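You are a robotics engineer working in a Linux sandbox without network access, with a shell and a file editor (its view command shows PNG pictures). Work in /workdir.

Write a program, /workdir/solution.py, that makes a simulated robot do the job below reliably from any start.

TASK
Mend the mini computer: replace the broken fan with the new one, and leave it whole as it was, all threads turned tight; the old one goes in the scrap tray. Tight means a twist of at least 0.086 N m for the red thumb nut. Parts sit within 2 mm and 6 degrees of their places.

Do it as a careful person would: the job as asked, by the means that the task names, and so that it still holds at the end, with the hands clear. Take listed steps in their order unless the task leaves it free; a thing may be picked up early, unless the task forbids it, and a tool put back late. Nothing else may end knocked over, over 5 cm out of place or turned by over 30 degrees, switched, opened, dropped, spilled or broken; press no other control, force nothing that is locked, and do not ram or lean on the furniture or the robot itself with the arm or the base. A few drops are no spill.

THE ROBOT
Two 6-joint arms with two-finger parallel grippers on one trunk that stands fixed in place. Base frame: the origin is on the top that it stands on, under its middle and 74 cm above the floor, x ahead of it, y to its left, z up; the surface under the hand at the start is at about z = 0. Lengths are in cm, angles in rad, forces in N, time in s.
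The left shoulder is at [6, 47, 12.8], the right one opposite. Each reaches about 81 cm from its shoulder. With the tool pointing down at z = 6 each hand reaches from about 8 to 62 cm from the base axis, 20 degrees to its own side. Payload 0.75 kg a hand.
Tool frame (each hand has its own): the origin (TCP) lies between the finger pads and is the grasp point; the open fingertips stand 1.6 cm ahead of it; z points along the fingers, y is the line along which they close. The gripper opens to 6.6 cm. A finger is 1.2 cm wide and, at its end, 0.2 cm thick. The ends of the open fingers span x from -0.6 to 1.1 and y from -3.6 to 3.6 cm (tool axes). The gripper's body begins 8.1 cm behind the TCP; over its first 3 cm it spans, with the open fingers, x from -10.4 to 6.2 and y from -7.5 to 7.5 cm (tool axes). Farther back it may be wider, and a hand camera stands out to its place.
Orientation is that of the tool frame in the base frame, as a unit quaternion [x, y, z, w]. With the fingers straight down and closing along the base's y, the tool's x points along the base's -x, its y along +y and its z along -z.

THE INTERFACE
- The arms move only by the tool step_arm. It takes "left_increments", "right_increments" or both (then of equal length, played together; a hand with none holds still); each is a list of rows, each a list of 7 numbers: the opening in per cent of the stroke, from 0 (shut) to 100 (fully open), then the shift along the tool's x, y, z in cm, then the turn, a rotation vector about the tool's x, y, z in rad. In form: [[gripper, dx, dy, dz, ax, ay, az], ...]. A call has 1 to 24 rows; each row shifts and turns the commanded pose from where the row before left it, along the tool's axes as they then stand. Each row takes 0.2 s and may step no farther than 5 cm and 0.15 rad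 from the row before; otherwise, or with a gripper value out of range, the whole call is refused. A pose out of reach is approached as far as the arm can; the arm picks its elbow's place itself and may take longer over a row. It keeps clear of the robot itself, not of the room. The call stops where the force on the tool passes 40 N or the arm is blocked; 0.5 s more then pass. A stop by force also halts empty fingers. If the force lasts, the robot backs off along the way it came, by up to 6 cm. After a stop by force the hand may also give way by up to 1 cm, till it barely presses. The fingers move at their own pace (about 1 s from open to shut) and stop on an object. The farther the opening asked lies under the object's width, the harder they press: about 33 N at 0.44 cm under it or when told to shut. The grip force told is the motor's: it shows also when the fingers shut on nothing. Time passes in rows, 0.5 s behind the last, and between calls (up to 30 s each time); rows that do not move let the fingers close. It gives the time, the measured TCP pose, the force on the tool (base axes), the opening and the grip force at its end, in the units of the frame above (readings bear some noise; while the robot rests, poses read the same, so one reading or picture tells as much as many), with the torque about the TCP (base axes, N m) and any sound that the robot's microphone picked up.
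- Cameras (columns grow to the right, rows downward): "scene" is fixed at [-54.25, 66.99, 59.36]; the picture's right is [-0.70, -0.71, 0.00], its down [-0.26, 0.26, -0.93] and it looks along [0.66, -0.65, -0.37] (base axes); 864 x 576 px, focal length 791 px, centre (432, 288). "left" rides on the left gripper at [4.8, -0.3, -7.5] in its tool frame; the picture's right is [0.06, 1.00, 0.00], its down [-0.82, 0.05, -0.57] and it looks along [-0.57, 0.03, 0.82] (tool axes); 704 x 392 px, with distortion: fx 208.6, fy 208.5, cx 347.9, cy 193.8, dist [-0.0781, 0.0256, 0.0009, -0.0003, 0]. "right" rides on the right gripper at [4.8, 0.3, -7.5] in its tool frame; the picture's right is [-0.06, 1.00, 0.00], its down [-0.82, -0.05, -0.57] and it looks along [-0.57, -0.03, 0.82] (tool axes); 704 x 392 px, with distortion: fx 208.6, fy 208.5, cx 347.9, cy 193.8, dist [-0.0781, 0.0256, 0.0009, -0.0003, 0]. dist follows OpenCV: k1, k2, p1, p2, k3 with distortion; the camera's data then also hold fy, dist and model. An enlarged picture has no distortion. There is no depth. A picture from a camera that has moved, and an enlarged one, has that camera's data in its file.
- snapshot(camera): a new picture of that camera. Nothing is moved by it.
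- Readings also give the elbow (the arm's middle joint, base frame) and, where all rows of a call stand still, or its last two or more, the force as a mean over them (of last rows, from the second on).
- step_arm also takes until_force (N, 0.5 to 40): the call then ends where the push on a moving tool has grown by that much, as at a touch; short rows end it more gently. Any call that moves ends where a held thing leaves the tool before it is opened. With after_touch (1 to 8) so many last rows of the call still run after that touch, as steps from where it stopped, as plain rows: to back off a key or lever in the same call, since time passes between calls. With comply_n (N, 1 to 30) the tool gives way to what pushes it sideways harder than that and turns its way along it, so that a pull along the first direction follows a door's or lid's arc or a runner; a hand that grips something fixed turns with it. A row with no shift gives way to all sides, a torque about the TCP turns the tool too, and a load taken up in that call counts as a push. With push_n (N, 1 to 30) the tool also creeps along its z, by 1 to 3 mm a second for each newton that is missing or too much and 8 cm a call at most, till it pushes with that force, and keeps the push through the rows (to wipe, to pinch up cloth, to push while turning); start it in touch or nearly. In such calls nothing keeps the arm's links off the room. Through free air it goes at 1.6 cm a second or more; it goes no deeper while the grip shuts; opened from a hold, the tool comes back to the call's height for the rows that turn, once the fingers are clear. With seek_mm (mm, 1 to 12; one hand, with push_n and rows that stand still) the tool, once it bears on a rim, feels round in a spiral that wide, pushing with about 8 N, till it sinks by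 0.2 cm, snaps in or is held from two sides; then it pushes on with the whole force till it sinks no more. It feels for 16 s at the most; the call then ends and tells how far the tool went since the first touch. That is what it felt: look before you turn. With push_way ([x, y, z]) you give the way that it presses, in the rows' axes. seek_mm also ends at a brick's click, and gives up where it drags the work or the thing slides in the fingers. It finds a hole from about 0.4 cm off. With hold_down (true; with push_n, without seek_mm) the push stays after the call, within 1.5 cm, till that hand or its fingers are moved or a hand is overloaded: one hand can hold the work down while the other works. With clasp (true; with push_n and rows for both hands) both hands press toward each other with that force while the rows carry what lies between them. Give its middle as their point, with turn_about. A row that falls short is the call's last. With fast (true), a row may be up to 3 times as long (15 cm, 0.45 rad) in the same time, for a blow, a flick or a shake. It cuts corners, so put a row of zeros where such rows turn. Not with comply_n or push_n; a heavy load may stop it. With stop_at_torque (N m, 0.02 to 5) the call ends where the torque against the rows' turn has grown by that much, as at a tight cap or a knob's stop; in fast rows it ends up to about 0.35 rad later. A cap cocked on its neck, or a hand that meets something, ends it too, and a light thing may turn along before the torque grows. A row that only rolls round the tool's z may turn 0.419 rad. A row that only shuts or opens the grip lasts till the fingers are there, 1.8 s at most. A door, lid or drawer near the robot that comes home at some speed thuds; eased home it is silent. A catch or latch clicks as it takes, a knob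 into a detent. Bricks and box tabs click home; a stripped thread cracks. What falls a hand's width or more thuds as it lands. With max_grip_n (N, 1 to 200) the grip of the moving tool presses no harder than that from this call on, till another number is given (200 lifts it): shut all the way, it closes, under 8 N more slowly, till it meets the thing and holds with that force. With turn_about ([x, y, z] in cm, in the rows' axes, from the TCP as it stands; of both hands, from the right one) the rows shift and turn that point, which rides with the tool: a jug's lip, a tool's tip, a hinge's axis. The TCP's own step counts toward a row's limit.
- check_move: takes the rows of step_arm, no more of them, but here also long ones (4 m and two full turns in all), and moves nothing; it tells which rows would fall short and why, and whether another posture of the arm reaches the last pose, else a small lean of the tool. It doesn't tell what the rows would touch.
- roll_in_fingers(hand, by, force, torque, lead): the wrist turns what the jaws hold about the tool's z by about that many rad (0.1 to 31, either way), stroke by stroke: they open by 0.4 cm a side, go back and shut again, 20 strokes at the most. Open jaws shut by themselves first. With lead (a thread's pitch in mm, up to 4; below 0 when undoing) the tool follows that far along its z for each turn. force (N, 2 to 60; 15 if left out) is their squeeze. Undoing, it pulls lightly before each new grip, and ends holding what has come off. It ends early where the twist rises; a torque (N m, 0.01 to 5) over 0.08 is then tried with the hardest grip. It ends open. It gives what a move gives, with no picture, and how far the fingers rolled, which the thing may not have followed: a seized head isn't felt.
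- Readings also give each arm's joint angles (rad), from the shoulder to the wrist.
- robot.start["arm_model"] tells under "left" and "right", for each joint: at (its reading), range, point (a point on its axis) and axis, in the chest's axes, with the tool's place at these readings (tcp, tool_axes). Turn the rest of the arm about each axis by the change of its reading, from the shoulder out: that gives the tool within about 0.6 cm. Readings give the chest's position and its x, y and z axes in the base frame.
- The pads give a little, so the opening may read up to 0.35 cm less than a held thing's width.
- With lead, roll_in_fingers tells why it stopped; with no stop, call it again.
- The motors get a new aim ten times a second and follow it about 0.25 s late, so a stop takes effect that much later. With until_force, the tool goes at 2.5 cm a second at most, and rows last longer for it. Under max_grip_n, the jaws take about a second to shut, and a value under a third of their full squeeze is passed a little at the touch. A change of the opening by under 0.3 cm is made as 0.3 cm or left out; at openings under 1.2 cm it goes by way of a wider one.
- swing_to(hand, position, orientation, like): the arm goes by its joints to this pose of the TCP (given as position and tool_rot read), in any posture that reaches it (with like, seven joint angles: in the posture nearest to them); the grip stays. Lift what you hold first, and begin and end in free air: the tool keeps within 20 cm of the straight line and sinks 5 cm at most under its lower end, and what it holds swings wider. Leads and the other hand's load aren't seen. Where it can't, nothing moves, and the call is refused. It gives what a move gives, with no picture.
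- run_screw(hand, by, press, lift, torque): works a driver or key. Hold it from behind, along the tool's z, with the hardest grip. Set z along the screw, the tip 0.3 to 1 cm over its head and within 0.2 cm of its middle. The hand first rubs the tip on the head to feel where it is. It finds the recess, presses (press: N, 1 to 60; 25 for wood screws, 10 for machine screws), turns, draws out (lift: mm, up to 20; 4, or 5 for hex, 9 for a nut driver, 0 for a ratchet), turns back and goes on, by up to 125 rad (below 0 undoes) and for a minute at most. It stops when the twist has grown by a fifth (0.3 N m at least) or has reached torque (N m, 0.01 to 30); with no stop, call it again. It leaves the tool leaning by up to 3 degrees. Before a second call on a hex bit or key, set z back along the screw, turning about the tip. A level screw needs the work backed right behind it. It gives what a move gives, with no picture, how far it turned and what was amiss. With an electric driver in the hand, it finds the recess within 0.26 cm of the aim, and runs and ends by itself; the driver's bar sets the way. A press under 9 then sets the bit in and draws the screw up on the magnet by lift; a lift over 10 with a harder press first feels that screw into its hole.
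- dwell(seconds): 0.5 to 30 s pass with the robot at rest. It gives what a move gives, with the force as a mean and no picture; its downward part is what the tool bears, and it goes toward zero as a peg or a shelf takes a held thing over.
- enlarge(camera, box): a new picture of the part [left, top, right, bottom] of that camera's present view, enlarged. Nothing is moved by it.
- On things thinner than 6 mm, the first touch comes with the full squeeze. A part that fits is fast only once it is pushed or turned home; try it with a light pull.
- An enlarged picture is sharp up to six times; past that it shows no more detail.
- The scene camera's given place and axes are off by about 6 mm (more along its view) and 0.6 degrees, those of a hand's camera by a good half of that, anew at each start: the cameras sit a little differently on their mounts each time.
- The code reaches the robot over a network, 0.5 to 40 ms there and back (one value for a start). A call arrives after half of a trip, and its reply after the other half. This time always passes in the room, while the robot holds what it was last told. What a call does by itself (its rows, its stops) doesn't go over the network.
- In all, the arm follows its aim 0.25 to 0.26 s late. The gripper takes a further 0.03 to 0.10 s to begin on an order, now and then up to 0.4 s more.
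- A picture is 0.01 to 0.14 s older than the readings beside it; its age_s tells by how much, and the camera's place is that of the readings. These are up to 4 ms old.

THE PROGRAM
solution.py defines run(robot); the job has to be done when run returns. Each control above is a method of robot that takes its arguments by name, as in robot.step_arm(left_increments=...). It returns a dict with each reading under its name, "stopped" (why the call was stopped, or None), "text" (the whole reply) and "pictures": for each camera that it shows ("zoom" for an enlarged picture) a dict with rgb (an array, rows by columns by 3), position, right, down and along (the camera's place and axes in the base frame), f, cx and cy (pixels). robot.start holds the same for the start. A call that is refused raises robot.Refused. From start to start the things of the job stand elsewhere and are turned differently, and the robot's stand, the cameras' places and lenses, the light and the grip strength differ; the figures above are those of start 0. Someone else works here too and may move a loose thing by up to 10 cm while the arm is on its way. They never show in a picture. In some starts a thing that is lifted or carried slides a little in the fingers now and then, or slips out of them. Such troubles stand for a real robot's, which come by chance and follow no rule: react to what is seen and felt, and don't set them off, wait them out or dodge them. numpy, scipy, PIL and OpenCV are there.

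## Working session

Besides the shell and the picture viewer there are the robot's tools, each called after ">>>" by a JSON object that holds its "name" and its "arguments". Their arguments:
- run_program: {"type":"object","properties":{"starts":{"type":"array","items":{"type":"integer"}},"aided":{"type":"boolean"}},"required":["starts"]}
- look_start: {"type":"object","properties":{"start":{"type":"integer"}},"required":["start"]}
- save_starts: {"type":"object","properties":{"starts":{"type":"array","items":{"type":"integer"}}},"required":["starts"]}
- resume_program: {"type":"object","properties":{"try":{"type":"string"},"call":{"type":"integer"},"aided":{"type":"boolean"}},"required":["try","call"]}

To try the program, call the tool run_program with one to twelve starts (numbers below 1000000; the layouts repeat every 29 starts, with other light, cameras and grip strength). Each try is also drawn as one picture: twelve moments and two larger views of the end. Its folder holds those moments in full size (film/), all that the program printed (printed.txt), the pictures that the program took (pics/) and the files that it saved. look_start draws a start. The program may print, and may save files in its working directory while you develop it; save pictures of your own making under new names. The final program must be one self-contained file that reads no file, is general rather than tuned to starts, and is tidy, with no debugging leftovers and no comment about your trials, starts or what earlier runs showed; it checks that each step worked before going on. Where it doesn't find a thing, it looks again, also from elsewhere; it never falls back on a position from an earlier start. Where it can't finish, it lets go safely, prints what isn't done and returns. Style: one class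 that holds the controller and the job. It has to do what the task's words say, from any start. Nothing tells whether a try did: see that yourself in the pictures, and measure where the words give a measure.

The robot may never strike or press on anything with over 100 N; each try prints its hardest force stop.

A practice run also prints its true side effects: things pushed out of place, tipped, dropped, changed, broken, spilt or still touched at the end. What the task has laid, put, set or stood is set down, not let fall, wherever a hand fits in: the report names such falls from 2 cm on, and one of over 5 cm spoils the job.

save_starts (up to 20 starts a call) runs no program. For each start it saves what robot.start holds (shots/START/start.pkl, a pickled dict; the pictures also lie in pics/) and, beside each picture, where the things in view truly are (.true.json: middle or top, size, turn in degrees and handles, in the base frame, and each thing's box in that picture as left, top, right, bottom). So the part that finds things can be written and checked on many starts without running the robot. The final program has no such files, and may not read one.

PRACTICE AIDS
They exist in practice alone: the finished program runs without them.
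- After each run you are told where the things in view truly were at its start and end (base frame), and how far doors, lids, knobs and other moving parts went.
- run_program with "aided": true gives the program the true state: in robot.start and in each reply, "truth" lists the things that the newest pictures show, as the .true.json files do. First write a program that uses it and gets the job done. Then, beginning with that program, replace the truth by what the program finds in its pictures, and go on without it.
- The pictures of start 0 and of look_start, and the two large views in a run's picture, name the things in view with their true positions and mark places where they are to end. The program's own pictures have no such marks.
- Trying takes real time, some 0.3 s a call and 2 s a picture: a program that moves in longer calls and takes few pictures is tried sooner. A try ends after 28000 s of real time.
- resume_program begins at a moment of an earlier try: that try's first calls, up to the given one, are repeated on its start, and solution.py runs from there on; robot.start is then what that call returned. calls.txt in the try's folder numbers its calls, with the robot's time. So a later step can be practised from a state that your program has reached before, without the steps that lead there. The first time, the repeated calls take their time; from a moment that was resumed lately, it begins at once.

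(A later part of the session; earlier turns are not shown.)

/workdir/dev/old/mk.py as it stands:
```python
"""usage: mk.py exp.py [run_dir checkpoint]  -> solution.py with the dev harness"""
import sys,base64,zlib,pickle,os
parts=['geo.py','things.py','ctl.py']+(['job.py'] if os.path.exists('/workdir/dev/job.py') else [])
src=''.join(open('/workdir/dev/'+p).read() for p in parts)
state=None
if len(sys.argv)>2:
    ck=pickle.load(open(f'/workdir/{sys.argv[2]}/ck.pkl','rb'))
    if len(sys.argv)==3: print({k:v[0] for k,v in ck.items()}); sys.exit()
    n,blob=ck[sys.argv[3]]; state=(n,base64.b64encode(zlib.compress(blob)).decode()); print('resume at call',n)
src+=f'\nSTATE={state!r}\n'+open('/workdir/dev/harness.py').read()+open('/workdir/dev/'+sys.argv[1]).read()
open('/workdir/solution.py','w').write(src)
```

```bash
cd /workdir; ls dev runs; wc -l dev/*.py; cat dev/mk.py dev/sub.py
```

```text
dev:
T2.npy
Ts.pkl
a1.py
a2.py
a3.py
a4.py
a5.py
a6.py
a7.py
b1.py
b2.py
b3.py
b4.py
b5.py
b6.py
b7.py
both.py
c1.py
c2.py
c3.py
c4.py
c5.py
ctl.py
e1.py
e2.py
e3.py
e4.py
f1.py
f2.py
g1.py
g10.py
g2.py
g3.py
g4.py
g5.py
g6.py
g7.py
g7b.py
g8.py
g9.py
geo.py
harness.py
job.py
kin.py
lag.py
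mk.py
mont.py
off.py
old
p1.py
p2.py
p3.py
s2.py
see.py
sl.py
sub.py
things.py
v.py
vis0.py
x.py
x1.py
x10.py
x11.py
x12.py
x13.py
x14.py
x2.py
x3.py
x4.py
x5.py
x6.py
x7.py
x8.py
x9.py
y1.py
y2.py

runs:
003_start1
004_start1
005_start1
006_start1
007_start13
008_start13
009_start13
010_start13
010_start6
010_start9
011_start13
011_start6
011_start9
012_start13
012_start6
013_start13
013_start6
014_start6
015_start13
016_start13
017_start13
018_start13
019_start13
020_start1
020_start9
021_start1
022_start1
023_start1
024_start1
025_start1
026_start1
027_start1
028_start1
029_start13
030_start13
031_start0
031_start2
031_start22
031_start25
031_start26
031_start5
032_start0
032_start12
032_start14
032_start19
032_start21
032_start23
032_start28
032_start3
032_start4
032_start5
032_start6
032_start8
033_start3
    17 dev/a1.py
    22 dev/a2.py
    42 dev/a3.py
    16 dev/a4.py
     8 dev/a5.py
    11 dev/a6.py
    52 dev/a7.py
     8 dev/b1.py
    18 dev/b2.py
    22 dev/b3.py
    26 dev/b4.py
    26 dev/b5.py
    16 dev/b6.py
    10 dev/b7.py
    32 dev/both.py
     9 dev/c1.py
     8 dev/c2.py
    17 dev/c3.py
     8 dev/c4.py
     9 dev/c5.py
   250 dev/ctl.py
    32 dev/e1.py
    32 dev/e2.py
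    30 dev/e3.py
    11 dev/e4.py
    18 dev/f1.py
    20 dev/f2.py
    13 dev/g1.py
    14 dev/g10.py
    28 dev/g2.py
    23 dev/g3.py
    15 dev/g4.py
     8 dev/g5.py
    12 dev/g6.py
    15 dev/g7.py
    25 dev/g7b.py
    13 dev/g8.py
    12 dev/g9.py
   402 dev/geo.py
    50 dev/harness.py
   515 dev/job.py
    32 dev/kin.py
     8 dev/lag.py
    16 dev/mk.py
     8 dev/mont.py
    51 dev/off.py
    22 dev/p1.py
    23 dev/p2.py
    20 dev/p3.py
    23 dev/s2.py
   309 dev/see.py
    12 dev/sl.py
     4 dev/sub.py
    74 dev/things.py
     7 dev/v.py
    59 dev/vis0.py
    93 dev/x.py
    42 dev/x1.py
    42 dev/x10.py
    30 dev/x11.py
    58 dev/x12.py
    58 dev/x13.py
    61 dev/x14.py
    31 dev/x2.py
    24 dev/x3.py
    17 dev/x4.py
    51 dev/x5.py
    40 dev/x6.py
    23 dev/x7.py
    43 dev/x8.py
    73 dev/x9.py
    20 dev/y1.py
    11 dev/y2.py
  3300 total
"""usage: [UNTIL=k] [MAXFAIL=n] [EXP=x.py] mk.py [run checkpoint] | mk.py final  -> solution.py"""
import sys,base64,zlib,pickle,os
src=''.join(open('/workdir/dev/'+p+'.py').read() for p in('geo','things','ctl','see','job'))
if sys.argv[1:]==['final']:
    src=''.join(l for l in src.splitlines(True) if not l.rstrip().endswith('#D'))
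else:
    state=None
    if len(sys.argv)>1:
        ck=pickle.load(open(f'/workdir/runs/{sys.argv[1]}/ck.pkl','rb'))
        if len(sys.argv)==2: print({k:v[0] for k,v in ck.items()}); sys.exit()
        n,blob=ck[sys.argv[2]]; state=(n,base64.b64encode(zlib.compress(blob)).decode()); print('resume at call',n)
    E=os.environ.get
    src+=f"\nSTATE={state!r}\nUNTIL={E('UNTIL',99)}\nMAXFAIL={E('MAXFAIL',4)}\n"+open('/workdir/dev/harness.py').read()
    if E('EXP'): src+=open('/workdir/dev/'+E('EXP')).read()
compile(src,'solution.py','exec')
open('/workdir/solution.py','w').write(src)
def sub(f,a,b):
    f='/workdir/dev/'+f+'.py'; s=open(f).read(); assert s.count(a)==1,(f,s.count(a),a); open(f,'w').write(s.replace(a,b))
def between(f,a,b,new):
    f='/workdir/dev/'+f+'.py'; s=open(f).read(); i=s.index(a); j=s.index(b,i) if b else len(s); open(f,'w').write(s[:i]+new+s[j:])
```

```bash
cd /workdir; cat dev/geo.py dev/things.py
```

```text
"""Replace the fan of the mini computer.

Lengths are in cm, angles in rad.  A pose is a 4 x 4 matrix.  A thing's own frame has its origin
in the middle of its underside.
"""
from contextlib import suppress
from itertools import product, takewhile
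from types import SimpleNamespace

import cv2
import numpy as np
from scipy.optimize import least_squares
from scipy.spatial.transform import Rotation


# ---------------------------------------------------------------- poses

def pose(shift=(0, 0, 0), turn=(0, 0, 0)):
    """Pose from a position and a rotation vector."""
    T = np.eye(4)
    T[:3, :3] = Rotation.from_rotvec(turn).as_matrix()
    T[:3, 3] = shift
    return T


def level(x, y, z, yaw=0.0):
    return pose((x, y, z), (0, 0, yaw))


def inv(T):
    out = np.eye(4)
    out[:3, :3] = T[:3, :3].T
    out[:3, 3] = -T[:3, :3].T @ T[:3, 3]
    return out


def apply(T, points):
    return np.asarray(points, float) @ T[:3, :3].T + T[:3, 3]


def turn_of(T):
    return Rotation.from_matrix(T[:3, :3]).as_rotvec()


def yaw_of(T):
    return np.arctan2(T[1, 0], T[0, 0])


def tilt_of(T):
    return np.arccos(min(1.0, T[2, 2]))


def twist(T):
    """Position and rotation vector of a pose, as six numbers."""
    return np.r_[T[:3, 3], turn_of(T)]


def nudge(T, step):
    return T @ pose(step[:3], step[3:])


def wrap(angle, period=2 * np.pi):
    return (angle + period / 2) % period - period / 2


def flat(T, z=0.0):
    """The level pose at that height which lies nearest to T."""
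    return level(T[0, 3], T[1, 3], z, yaw_of(T))


def righted(T, height):
    """The level pose that shares with T the point at that height on its axis."""
    return level(*apply(T, (0, 0, height)), yaw_of(T)) @ level(0, 0, -height)


DOWN = pose(turn=(0, np.pi, 0))       # fingers down, camera looking along +x


# ---------------------------------------------------------------- kinematics

JOINTS = [0, 1, 3, 4, 5, 6]           # the readings that belong to real joints
STIFFNESS = np.array([43, 265, 227, 78, 37, 10.4])     # of the joints, N m per rad


def forward(arm, q):
    """Tool pose and Jacobian at the joint angles q."""
    R, t, axes, points = np.eye(3), np.zeros(3), [], []
    turns = Rotation.from_rotvec(arm.axes * (q - arm.zero)[:, None]).as_matrix()
    for axis, point, turn in zip(arm.axes, arm.points, turns):
        axes.append(R @ axis)
        points.append(R @ point + t)
        t = t + R @ (point - turn @ point)
        R = R @ turn
    T = np.eye(4)
    T[:3, :3], T[:3, 3] = R, t
    T = T @ arm.tool
    return T, np.vstack([np.cross(axes, T[:3, 3] - np.array(points)).T, np.transpose(axes)])


def inverse(arm, goal, q):
    """Joint angles near q that give the tool pose, or None."""
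    q = np.array(q, float)
    for _ in range(60):
        T, jacobian = forward(arm, q)
        miss = np.r_[goal[:3, 3] - T[:3, 3], turn_of(goal @ inv(T))]
        if np.abs(miss).max() < 1e-6:
            return q
        step = np.linalg.lstsq(jacobian, miss, rcond=None)[0]
        q += step * min(1.0, 0.3 / np.abs(step).max())
    return None


def give(arm, q, point):
    """How far the joints, and a point on the tool, give way to one newton that pushes it upward."""
    T, jacobian = forward(arm, q)
    lever = jacobian[2] + np.cross(jacobian[3:].T, point - T[:3, 3])[:, 2]
    turns = lever / 100 / STIFFNESS
    return turns, lever @ turns


# ---------------------------------------------------------------- outlines and solids
# An outline is an array of edge points: position, tangent and the normal of the face that must
# be turned to the camera for the point to show.

UP = (0, 0, 1)


def line(a, b, n, face=UP):
    a, b = np.array(a, float), np.array(b, float)
    along = (np.arange(n) + 0.5) / n
    return np.c_[a + np.outer(along, b - a), np.tile(np.r_[(b - a) / np.linalg.norm(b - a), face], (n, 1))]


def ring(x, y, z, radius, n, side=0):
    """A level circle; side is 1 for the foot of an outer wall and -1 for that of an inner wall."""
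    a = (np.arange(n) + 0.5) / n * 2 * np.pi
    c, s, o = np.cos(a), np.sin(a), np.zeros(n)
    return np.c_[x + radius * c, y + radius * s, o + z, -s, c, o, side * c, side * s, o + (side == 0)]


def rectangle(half_x, half_y, z, corner, n):
    return np.vstack([side for s in (1, -1) for side in (
        line((s * half_x, corner - half_y, z), (s * half_x, half_y - corner, z), n),
        line((corner - half_x, s * half_y, z), (half_x - corner, s * half_y, z), n))])


def moved(T, outline):
    R = T[:3, :3].T
    return np.c_[apply(T, outline[:, :3]), outline[:, 3:6] @ R, outline[:, 6:] @ R]


def fourfold(*outlines):
    return np.vstack([moved(level(0, 0, 0, k * np.pi / 2), o) for k in range(4) for o in outlines])


def block(half_x, half_y, low, high):
    return np.array([(x, y, z) for x in (-half_x, half_x) for y in (-half_y, half_y) for z in (low, high)])


def drum(x, y, radius, low, high):
    return np.vstack([ring(x, y, z, radius, 16)[:, :3] for z in (low, high)])


def room(points, blocks):
    """Each point's distance from the nearest of the blocks, given as (pose, corner points)."""
    gaps = []
    for frame, solid in blocks:
        local = apply(inv(frame), points)
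        gaps.append(np.linalg.norm(local - np.clip(local, solid.min(0), solid.max(0)), axis=-1))
    return np.min(gaps, 0)


# ---------------------------------------------------------------- the hand

TIP = 1.6                             # fingertips ahead of the TCP
TIP_NEAR, TIP_FAR, TIP_THICK = 0.871, -0.132, 0.155
PAD = (TIP_NEAR + TIP_FAR) / 2        # the pads' middle, along the tool's x


def finger_outline(width):
    parts = []
    for s in (1, -1):
        near, far = np.array([TIP_NEAR, s * width / 2, TIP]), np.array([TIP_FAR, s * width / 2, TIP])
        back = near + (0, s * TIP_THICK, 0)
        up_back, up_far = np.array([0.182, s * 0.509, -1]), np.array([-0.349, s * 0.098, -1])
        face = (1, 0, -1)
        parts += [line(0.9 * near + 0.1 * far, 0.1 * near + 0.9 * far, 20, face),
                  line(back + 0.08 * up_back, back + 0.9 * up_back, 20, face),
                  line(far + 0.1 * up_far, far + 2.0 * up_far, 20, face)]
    return np.vstack(parts)


def finger_solids(width):
    """Corner points of convex solids that cover what the fingers hide from the hand camera."""
    solids = []
    for s in (1, -1):
        y = width / 2
        tip = [(TIP_NEAR, y, TIP), (TIP_FAR, y, TIP), (TIP_NEAR, y + TIP_THICK, TIP),
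               (1.8, y + 2.7, -3.4), (-2.6, y + 0.6, -5.4), (1.9, y + 0.5, -4.0)]
        root = [(2.85, y + 0.5, -4.2), (2.85, y + 3.6, -4.2), (-2.6, y + 0.6, -5.4),
                (2.0, y + 6.0, -6.0), (2.0, y + 0.5, -7.0)]
        solids += [np.array(tip) * (1, s, 1), np.array(root) * (1, s, 1)]
    return solids


def hand_solids(opening):
    """Blocks that cover the hand: the fingers in slices, their rail, the camera, a bracket, the wrist."""
    spans = [(max(TIP_FAR - 0.35 * back, -2.6), min(TIP_NEAR + 0.18 * back, 2.6),
              min(opening / 2 + TIP_THICK + 0.51 * back, 7.5), TIP - back, TIP - back + 0.5)
             for back in np.arange(0.5, 10.1, 0.5)]
    spans += [(-2.6, 2.6, 7.5, -11.1, -7.7), (2.6, 6.2, 1.3, -9.5, -6.8),
              (-11.3, -2.6, 2.2, -13.5, -9.3), (-3.8, 3.8, 3.8, -22.0, -11.1)]
    return [block((near - far) / 2, half, low, high) + ((near + far) / 2, 0, 0)
            for far, near, half, low, high in spans]


def hand_points(opening):
    """Points spread through the hand, at most 1.5 cm apart."""
    grids = [np.meshgrid(*(np.linspace(low, high, int((high - low) / 1.5) + 2)
                           for low, high in zip(solid.min(0), solid.max(0)))) for solid in hand_solids(opening)]
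    return np.vstack([np.reshape(grid, (3, -1)).T for grid in grids])


def pressing(point, bearing, roll, back):
    """Pose of the tool that leans on a point along a bearing (back = 0) or is on its way there (up to 1)."""
    return (level(0, 0, 8 * back) @ level(*point, bearing) @ pose(turn=(0, -1.08 - 0.17 * back, 0))
            @ DOWN @ level(0, 0, 0, roll) @ pose((-TIP_NEAR, 0, -TIP - 9 * back)))


# ---------------------------------------------------------------- pictures

def project(pic, points):
    """Pixels of points that are given in the camera's frame."""
    u = points[..., :2] / np.maximum(points[..., 2:], 0.05)
    if pic.get('dist') is not None:
        k1, k2, p1, p2, k3 = pic['dist']
        x, y = u[..., 0], u[..., 1]
        r2 = np.minimum(x * x + y * y, 6.0)
        s = 1 + r2 * (k1 + r2 * (k2 + r2 * k3))
        u = np.stack([x * s + 2 * p1 * x * y + p2 * (r2 + 2 * x * x),
                      y * s + 2 * p2 * x * y + p1 * (r2 + 2 * y * y)], -1)
    return u * (pic['f'], pic.get('fy', pic['f'])) + (pic['cx'] - 0.5, pic['cy'] - 0.5)


def view_of(pic, camera, solids=()):
    """A picture made ready for edge finding; solids (camera frame) hide what lies behind them."""
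    rgb = np.asarray(pic['rgb'])
    view = SimpleNamespace(pic=pic, camera=camera, rgb=rgb, free=np.ones(rgb.shape[:2], np.uint8))
    view.smooth = cv2.GaussianBlur(np.sqrt(rgb.astype(np.float32) * 255 + 255), (0, 0), 0.8)
    view.free[:3] = view.free[-3:] = view.free[:, :3] = view.free[:, -3:] = 0
    return hiding(view, solids)


def hiding(view, solids):
    """The same view with more solids (camera frame) masked out."""
    free = view.free.copy()
    for solid in solids:
        hull = cv2.convexHull(np.clip(project(view.pic, solid), -20000, 20000).round().astype(np.int32))
        cv2.fillConvexPoly(free, hull, 0)
        cv2.polylines(free, [hull], True, 0, 7)
    return SimpleNamespace(**{**vars(view), 'free': free})


def showing(view, outline, T):
    """The points of an outline that the view shows, with the thing at T in the camera's frame."""
    seen = moved(T, outline)
    u = project(view.pic, seen[:, :3]).round().astype(int)
    h, w = view.free.shape
    ok = (seen[:, 2] > 1) & (u >= 0).all(1) & (u[:, 0] < w) & (u[:, 1] < h)
    ok &= (seen[:, :3] * seen[:, 6:]).sum(1) < -0.06 * np.linalg.norm(seen[:, :3], axis=1)
    ok[ok] = view.free[u[ok, 1], u[ok, 0]] > 0
    return outline[ok]


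def nearest_edges(view, outline, T, reach):
    """Search across each outline point for a picture edge: its pixel, the normal, and if found."""
    u = project(view.pic, apply(T, outline[:, :3]))
    along = project(view.pic, apply(T, outline[:, :3] + 0.01 * outline[:, 3:6])) - u
    along /= np.linalg.norm(along, axis=1, keepdims=True) + 1e-12
    normal = np.c_[along[:, 1], -along[:, 0]]
    steps = np.arange(-reach - 1, reach + 1.01, 0.5)
    grid = (u[:, None, None] + steps[None, :, None, None] * normal[:, None, None]
            + np.array([-1.5, 0, 1.5])[None, None, :, None] * along[:, None, None])
    grid = grid.astype(np.float32).reshape(len(u), -1, 2)
    strip = cv2.remap(view.smooth, grid[..., 0], grid[..., 1], cv2.INTER_LINEAR, borderMode=cv2.BORDER_REPLICATE)
    strip = strip.reshape(len(u), len(steps), 3, 3).mean(2)
    slope = np.linalg.norm(strip[:, 2:] - strip[:, :-2], axis=2)
    steps, inner = steps[1:-1], slope[:, 1:-1]
    peaks = (inner >= slope[:, 2:]) & (inner > slope[:, :-2]) & (inner > 2.0)
    merit = peaks * np.sqrt(inner) * np.exp(-0.5 * (steps[1:-1] / (0.7 * reach)) ** 2)
    k, i = merit.argmax(1) + 1, np.arange(len(u))
    a, b, c = slope[i, k - 1], slope[i, k], slope[i, k + 1]
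    offset = steps[k] + 0.25 * np.clip((a - c) / np.minimum(a - 2 * b + c, -1e-9), -1, 1)
    return u + offset[:, None] * normal, normal, merit.max(1) > 0


def fit(view, outline, start, spread, reaches=(6, 4, 3, 2, 2)):
    """Fit a thing's pose (camera frame) to the picture's edges.

    spread tells how far the pose may lie from start, along and about the thing's own axes.
    Gives the pose and the share of the visible outline that lies on edges.
    """
    T, prior = start, np.diag(1 / np.square(spread))
    for reach in reaches:
        seen = showing(view, outline, T)
        if len(seen) < 12:
            return T, 0.0
        points = seen[:, :3]
        edge, normal, found = nearest_edges(view, seen, T, reach)
        for _ in range(3):
            u = project(view.pic, apply(T, points))
            miss = ((edge - u) * normal).sum(1)
            slopes = np.stack([((project(view.pic, apply(nudge(T, d), points)) - u) * normal).sum(1)
                               for d in np.eye(6) * 1e-4], 1) * 1e4
            weight = found / (1 + (miss / (0.25 * reach)) ** 2) / (0.5 * reach) ** 2
            T = nudge(T, np.linalg.solve(slopes.T @ (slopes * weight[:, None]) + prior,
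                                         slopes.T @ (weight * miss) - prior @ twist(inv(start) @ T)))
    return T, float(np.mean(found & (np.abs(miss) < 0.8)))


def from_above(view, frame, half, cell):
    """The picture laid out on a square of the xy plane of frame, and which cells it shows."""
    g = np.arange(-half, half + cell / 2, cell)
    x, y = np.meshgrid(g, g)
    points = apply(inv(view.camera) @ frame, np.stack([x, y, 0 * x], -1))
    u = project(view.pic, points).astype(np.float32)
    blur = 0.4 * cell * view.pic['f'] / max(np.median(points[..., 2]), 5.0)
    smooth = cv2.GaussianBlur(view.smooth, (0, 0), blur) if blur > 0.8 else view.smooth
    shown = cv2.remap(view.free, u[..., 0], u[..., 1], cv2.INTER_NEAREST) * (points[..., 2] > 1)
    return cv2.remap(smooth, u[..., 0], u[..., 1], cv2.INTER_LINEAR, borderMode=cv2.BORDER_REPLICATE), shown


def tinted(image, hue):
    """Which pixels of a smoothed picture are strongly coloured in that hue (degrees)."""
    hsv = cv2.cvtColor(np.square(image / 256), cv2.COLOR_RGB2HSV)
    return (np.abs(wrap(hsv[..., 0] - hue, 360)) < 18) & (hsv[..., 1] > 0.4)


def matches(view, model, frame, reach, yaws, cell, count, apart):
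    """Poses on the plane of frame where the model's top edges lie on picture edges, the best first."""
    outline = model.parts[0][0]
    top = outline[(outline[:, 2] > model.height - 0.2) & (outline[:, 8] > 0.5)]
    size = int(np.ceil(np.hypot(top[:, 0], top[:, 1]).max() / cell)) + 1
    steps = int(np.ceil(reach / cell))
    image, shown = from_above(view, frame @ level(0, 0, model.height), (size + steps) * cell, cell)
    gx, gy = (cv2.Sobel(image, cv2.CV_32F, *d, scale=1 / 8) for d in ((1, 0), (0, 1)))
    gain = shown / ((gx * gx + gy * gy).sum(2) + 9.0)
    field = np.dstack([(gx * gx - gy * gy).sum(2) * gain, 2 * (gx * gy).sum(2) * gain]).astype(np.float32)
    field = cv2.GaussianBlur(field, (0, 0), 0.7)
    scores = []
    for yaw in yaws:
        turned = moved(level(0, 0, 0, yaw), top)
        col, row = (turned[:, :2] / cell + size).round().astype(int).T
        tx, ty = turned[:, 3], turned[:, 4]
        stencil = np.zeros((2 * size + 1, 2 * size + 1, 2), np.float32)
        np.add.at(stencil, (row, col), np.c_[ty * ty - tx * tx, -2 * tx * ty] / len(top))
        scores.append(cv2.matchTemplate(field, stencil, cv2.TM_CCORR))
    best, which = np.max(scores, 0), np.argmax(scores, 0)
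    if model.hue is not None:
        share = cv2.blur((tinted(image, model.hue) * shown).astype(np.float32), (int(1.5 * size),) * 2)
        best *= np.minimum(share[size:-size, size:-size] / 0.15, 1)
    found = []
    for _ in range(count):
        row, col = np.unravel_index(best.argmax(), best.shape)
        if best[row, col] < 0.1:
            break
        found.append(frame @ level((col - steps) * cell, (row - steps) * cell, 0, yaws[which[row, col]]))
        cv2.circle(best, (int(col), int(row)), int(apart / cell), 0, -1)
    return found


def best_of(fits, enough=1.0):
    """The best of some (pose, share of edges), or the first whose share is more than enough."""
    best = (None, 0.0)
    for found in fits:
        if found[1] > best[1]:
            best = found
        if best[1] > enough:
            break
    return best


def track(view, model, T, spread, reaches=(8, 5, 3, 2, 2), parts=None):
    """Fit a model, or only its first parts, starting from the pose T (camera frame)."""
    middle = level(0, 0, model.height)
    outline = np.vstack([showing(hiding(view, [apply(T, s) for s in solids]), part, T)
                         for part, solids in model.parts[:parts]])
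    T, share = fit(view, moved(inv(middle), outline), T @ middle, spread, reaches)
    return T @ inv(middle), share


def locate(view, model, guess, reach, doubt):
    """Search a view for a model near a guess (base frame); doubt is that of the camera's tilt.

    Gives the best pose (camera frame) and its share of edges.
    """
    spread = (0.5, 0.5, 0.2 + 15 * doubt, doubt, doubt, 0.1)
    yaws = np.arange(-2, 3) * 0.06 if model.period else [0.0]
    rises = sorted(np.arange(-4, 5) * 0.45, key=abs)[:1 + 2 * int(1 + 45 * doubt)]
    rough = (track(view, model, inv(view.camera) @ place, spread, (8, 6, 4, 3, 2), 1) for rise in rises
             for place in matches(view, model, guess @ level(0, 0, rise), reach, yaws, model.cell, 2, 0.6))
    return best_of((track(view, model, T, spread) for T, share in rough if share > 0.4), 0.8)


# ---------------------------------------------------------------- the things
# A model has parts, each an outline with the solids that can hide it; the first part is the one
# searched for, on a grid of that cell size.  period is the turn after which it looks the same.

HALF = 2.5                            # half the side of the fans, the filter and the guard
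STUDS = np.array([(-2.0, -2.0, 0.0), (2.0, 2.0, 0.0)])
CASE_TOP, SINK_TOP, STUD_TOP = 3.97, 5.2, 8.8
NUT_RADIUS, NUT_HEIGHT = 0.8, 1.1
THREAD = 0.42                         # how far a nut rises before it is free
TIGHT = 0.086                         # the least twist of a tight nut, N m
TRAY_FLOOR = 0.4
CASE_WEIGHT = 11.0
LIGHT, HARDEST = 15, 200              # limits of the grip; the hardest limits nothing


def plate_outline(height, opening):
    return np.vstack([fourfold(line((HALF, -2.1, height), (HALF, 2.1, height), 30), ring(2, 2, height, 0.22, 16)),
                      ring(0, 0, height, opening, 100)])


CASE = rectangle(7.975, 6.47, CASE_TOP, 0.5, 55)
CASE_SOLID, STACK_SOLID = block(8, 6.5, 0, CASE_TOP), block(2.7, 2.7, 0, STUD_TOP)
SINK = np.vstack([moved(level(x, 0, 0), edge) for x in np.linspace(-2.53, 2.53, 15) for s in (1, -1) for edge in (
    line((s * 0.083, -1.5, SINK_TOP), (s * 0.083, 1.5, SINK_TOP), 4),
    line((-0.05, s * 2.6, SINK_TOP), (0.05, s * 2.6, SINK_TOP), 2, (0, -s, 0)),
    line((-0.18, s * 2.59, 4.28), (0.18, s * 2.59, 4.28), 2, (0, s, 0)))])
GUARD = np.vstack([plate_outline(0.5, 2.18)] + [ring(0, 0, 0.33, r + s, n) for s in (-0.09, 0.09)
                                                for r, n in ((0.6, 16), (1.145, 28), (1.69, 40))])
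FILTER = plate_outline(0.6, 2.285)
FAN = np.vstack([plate_outline(1.5, 2.28), ring(0, 0, 1.47, 0.905, 48), ring(0, 0, 1.47, 0.2, 12)])
BLADES = np.vstack([moved(level(0, 0, 0, k * 2 * np.pi / 7), line((1.15, -0.17, 1.33), (2.0, 0.085, 1.33), 12))
                    for k in range(7)])
NUT = np.vstack([ring(0, 0, NUT_HEIGHT - 0.02, 0.78, 48), ring(0, 0, NUT_HEIGHT - 0.02, 0.225, 16),
                 ring(0, 0, 0.02, 0.78, 40, side=1)])
LYING_NUT = np.vstack([moved(level(0, 0, NUT_RADIUS, turn), edge) for turn in (0, np.pi) for edge in (
    moved(pose((-NUT_HEIGHT / 2, 0, 0), (0, np.pi / 2, 0)), NUT), line((-0.45, 0.78, 0), (0.45, 0.78, 0), 10))])
TRAY = rectangle(5.45, 6.45, 2.75, 1.2, 40)
QUARTERS, TWELFTHS = np.arange(4) * np.pi / 2, np.arange(12) * np.pi / 6


def studs_above(height):
    return [drum(x, y, 0.22, min(height, STUD_TOP), STUD_TOP) for x, y, _ in STUDS]


def new_shape(outline, solid, period, hue=None, cell=0.06, bite=0.0, yaws=QUARTERS, lying=False):
    """One way in which a thing rests.  The fingers take it from those yaws, their tips bite below its top."""
    return dict(parts=[(outline, [])], solid=solid, height=solid[:, 2].max(), width=np.ptp(solid[:, 1]).round(1),
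                period=period, hue=hue, cell=cell, bite=bite, yaws=yaws, lying=lying)


def new_thing(name, *shapes, stud=None):
    """pose is where the thing lies loose, place where it sits in the computer's frame, and astray that it
    has to be looked for.  A plate is taken to bind on one stud, till it shows otherwise."""
    return SimpleNamespace(name=name, shapes=shapes, **shapes[0], stud=stud, binding=STUDS[0],
                           pose=None, place=None, astray=False)


def new_plate(name, outline, height, bite, hue=None):
    return new_thing(name, new_shape(outline, block(HALF, HALF, 0, height), np.pi / 2, hue, bite=bite))


def new_nut(stud):
    standing = new_shape(NUT, drum(0, 0, NUT_RADIUS, 0, NUT_HEIGHT), 0.0, 0, 0.05, 0.72, TWELFTHS)
    lying = new_shape(LYING_NUT, block(NUT_HEIGHT / 2, NUT_RADIUS, 0, 2 * NUT_RADIUS), np.pi, 0, 0.05, 1.2,
                      (0, np.pi), lying=True)
    return new_thing('thumb nut', standing, lying, stud=stud)


def grip_on(thing, yaw, near=(0, 0, 0)):
    """The tool's pose in the frame of a thing that it takes, with the pads toward the point near."""
    ahead = 0.8 * np.dot((np.cos(yaw), np.sin(yaw), 0), near) + PAD
    return level(0, 0, thing.height - thing.bite + TIP, yaw) @ DOWN @ pose((-ahead, 0, 0))
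```

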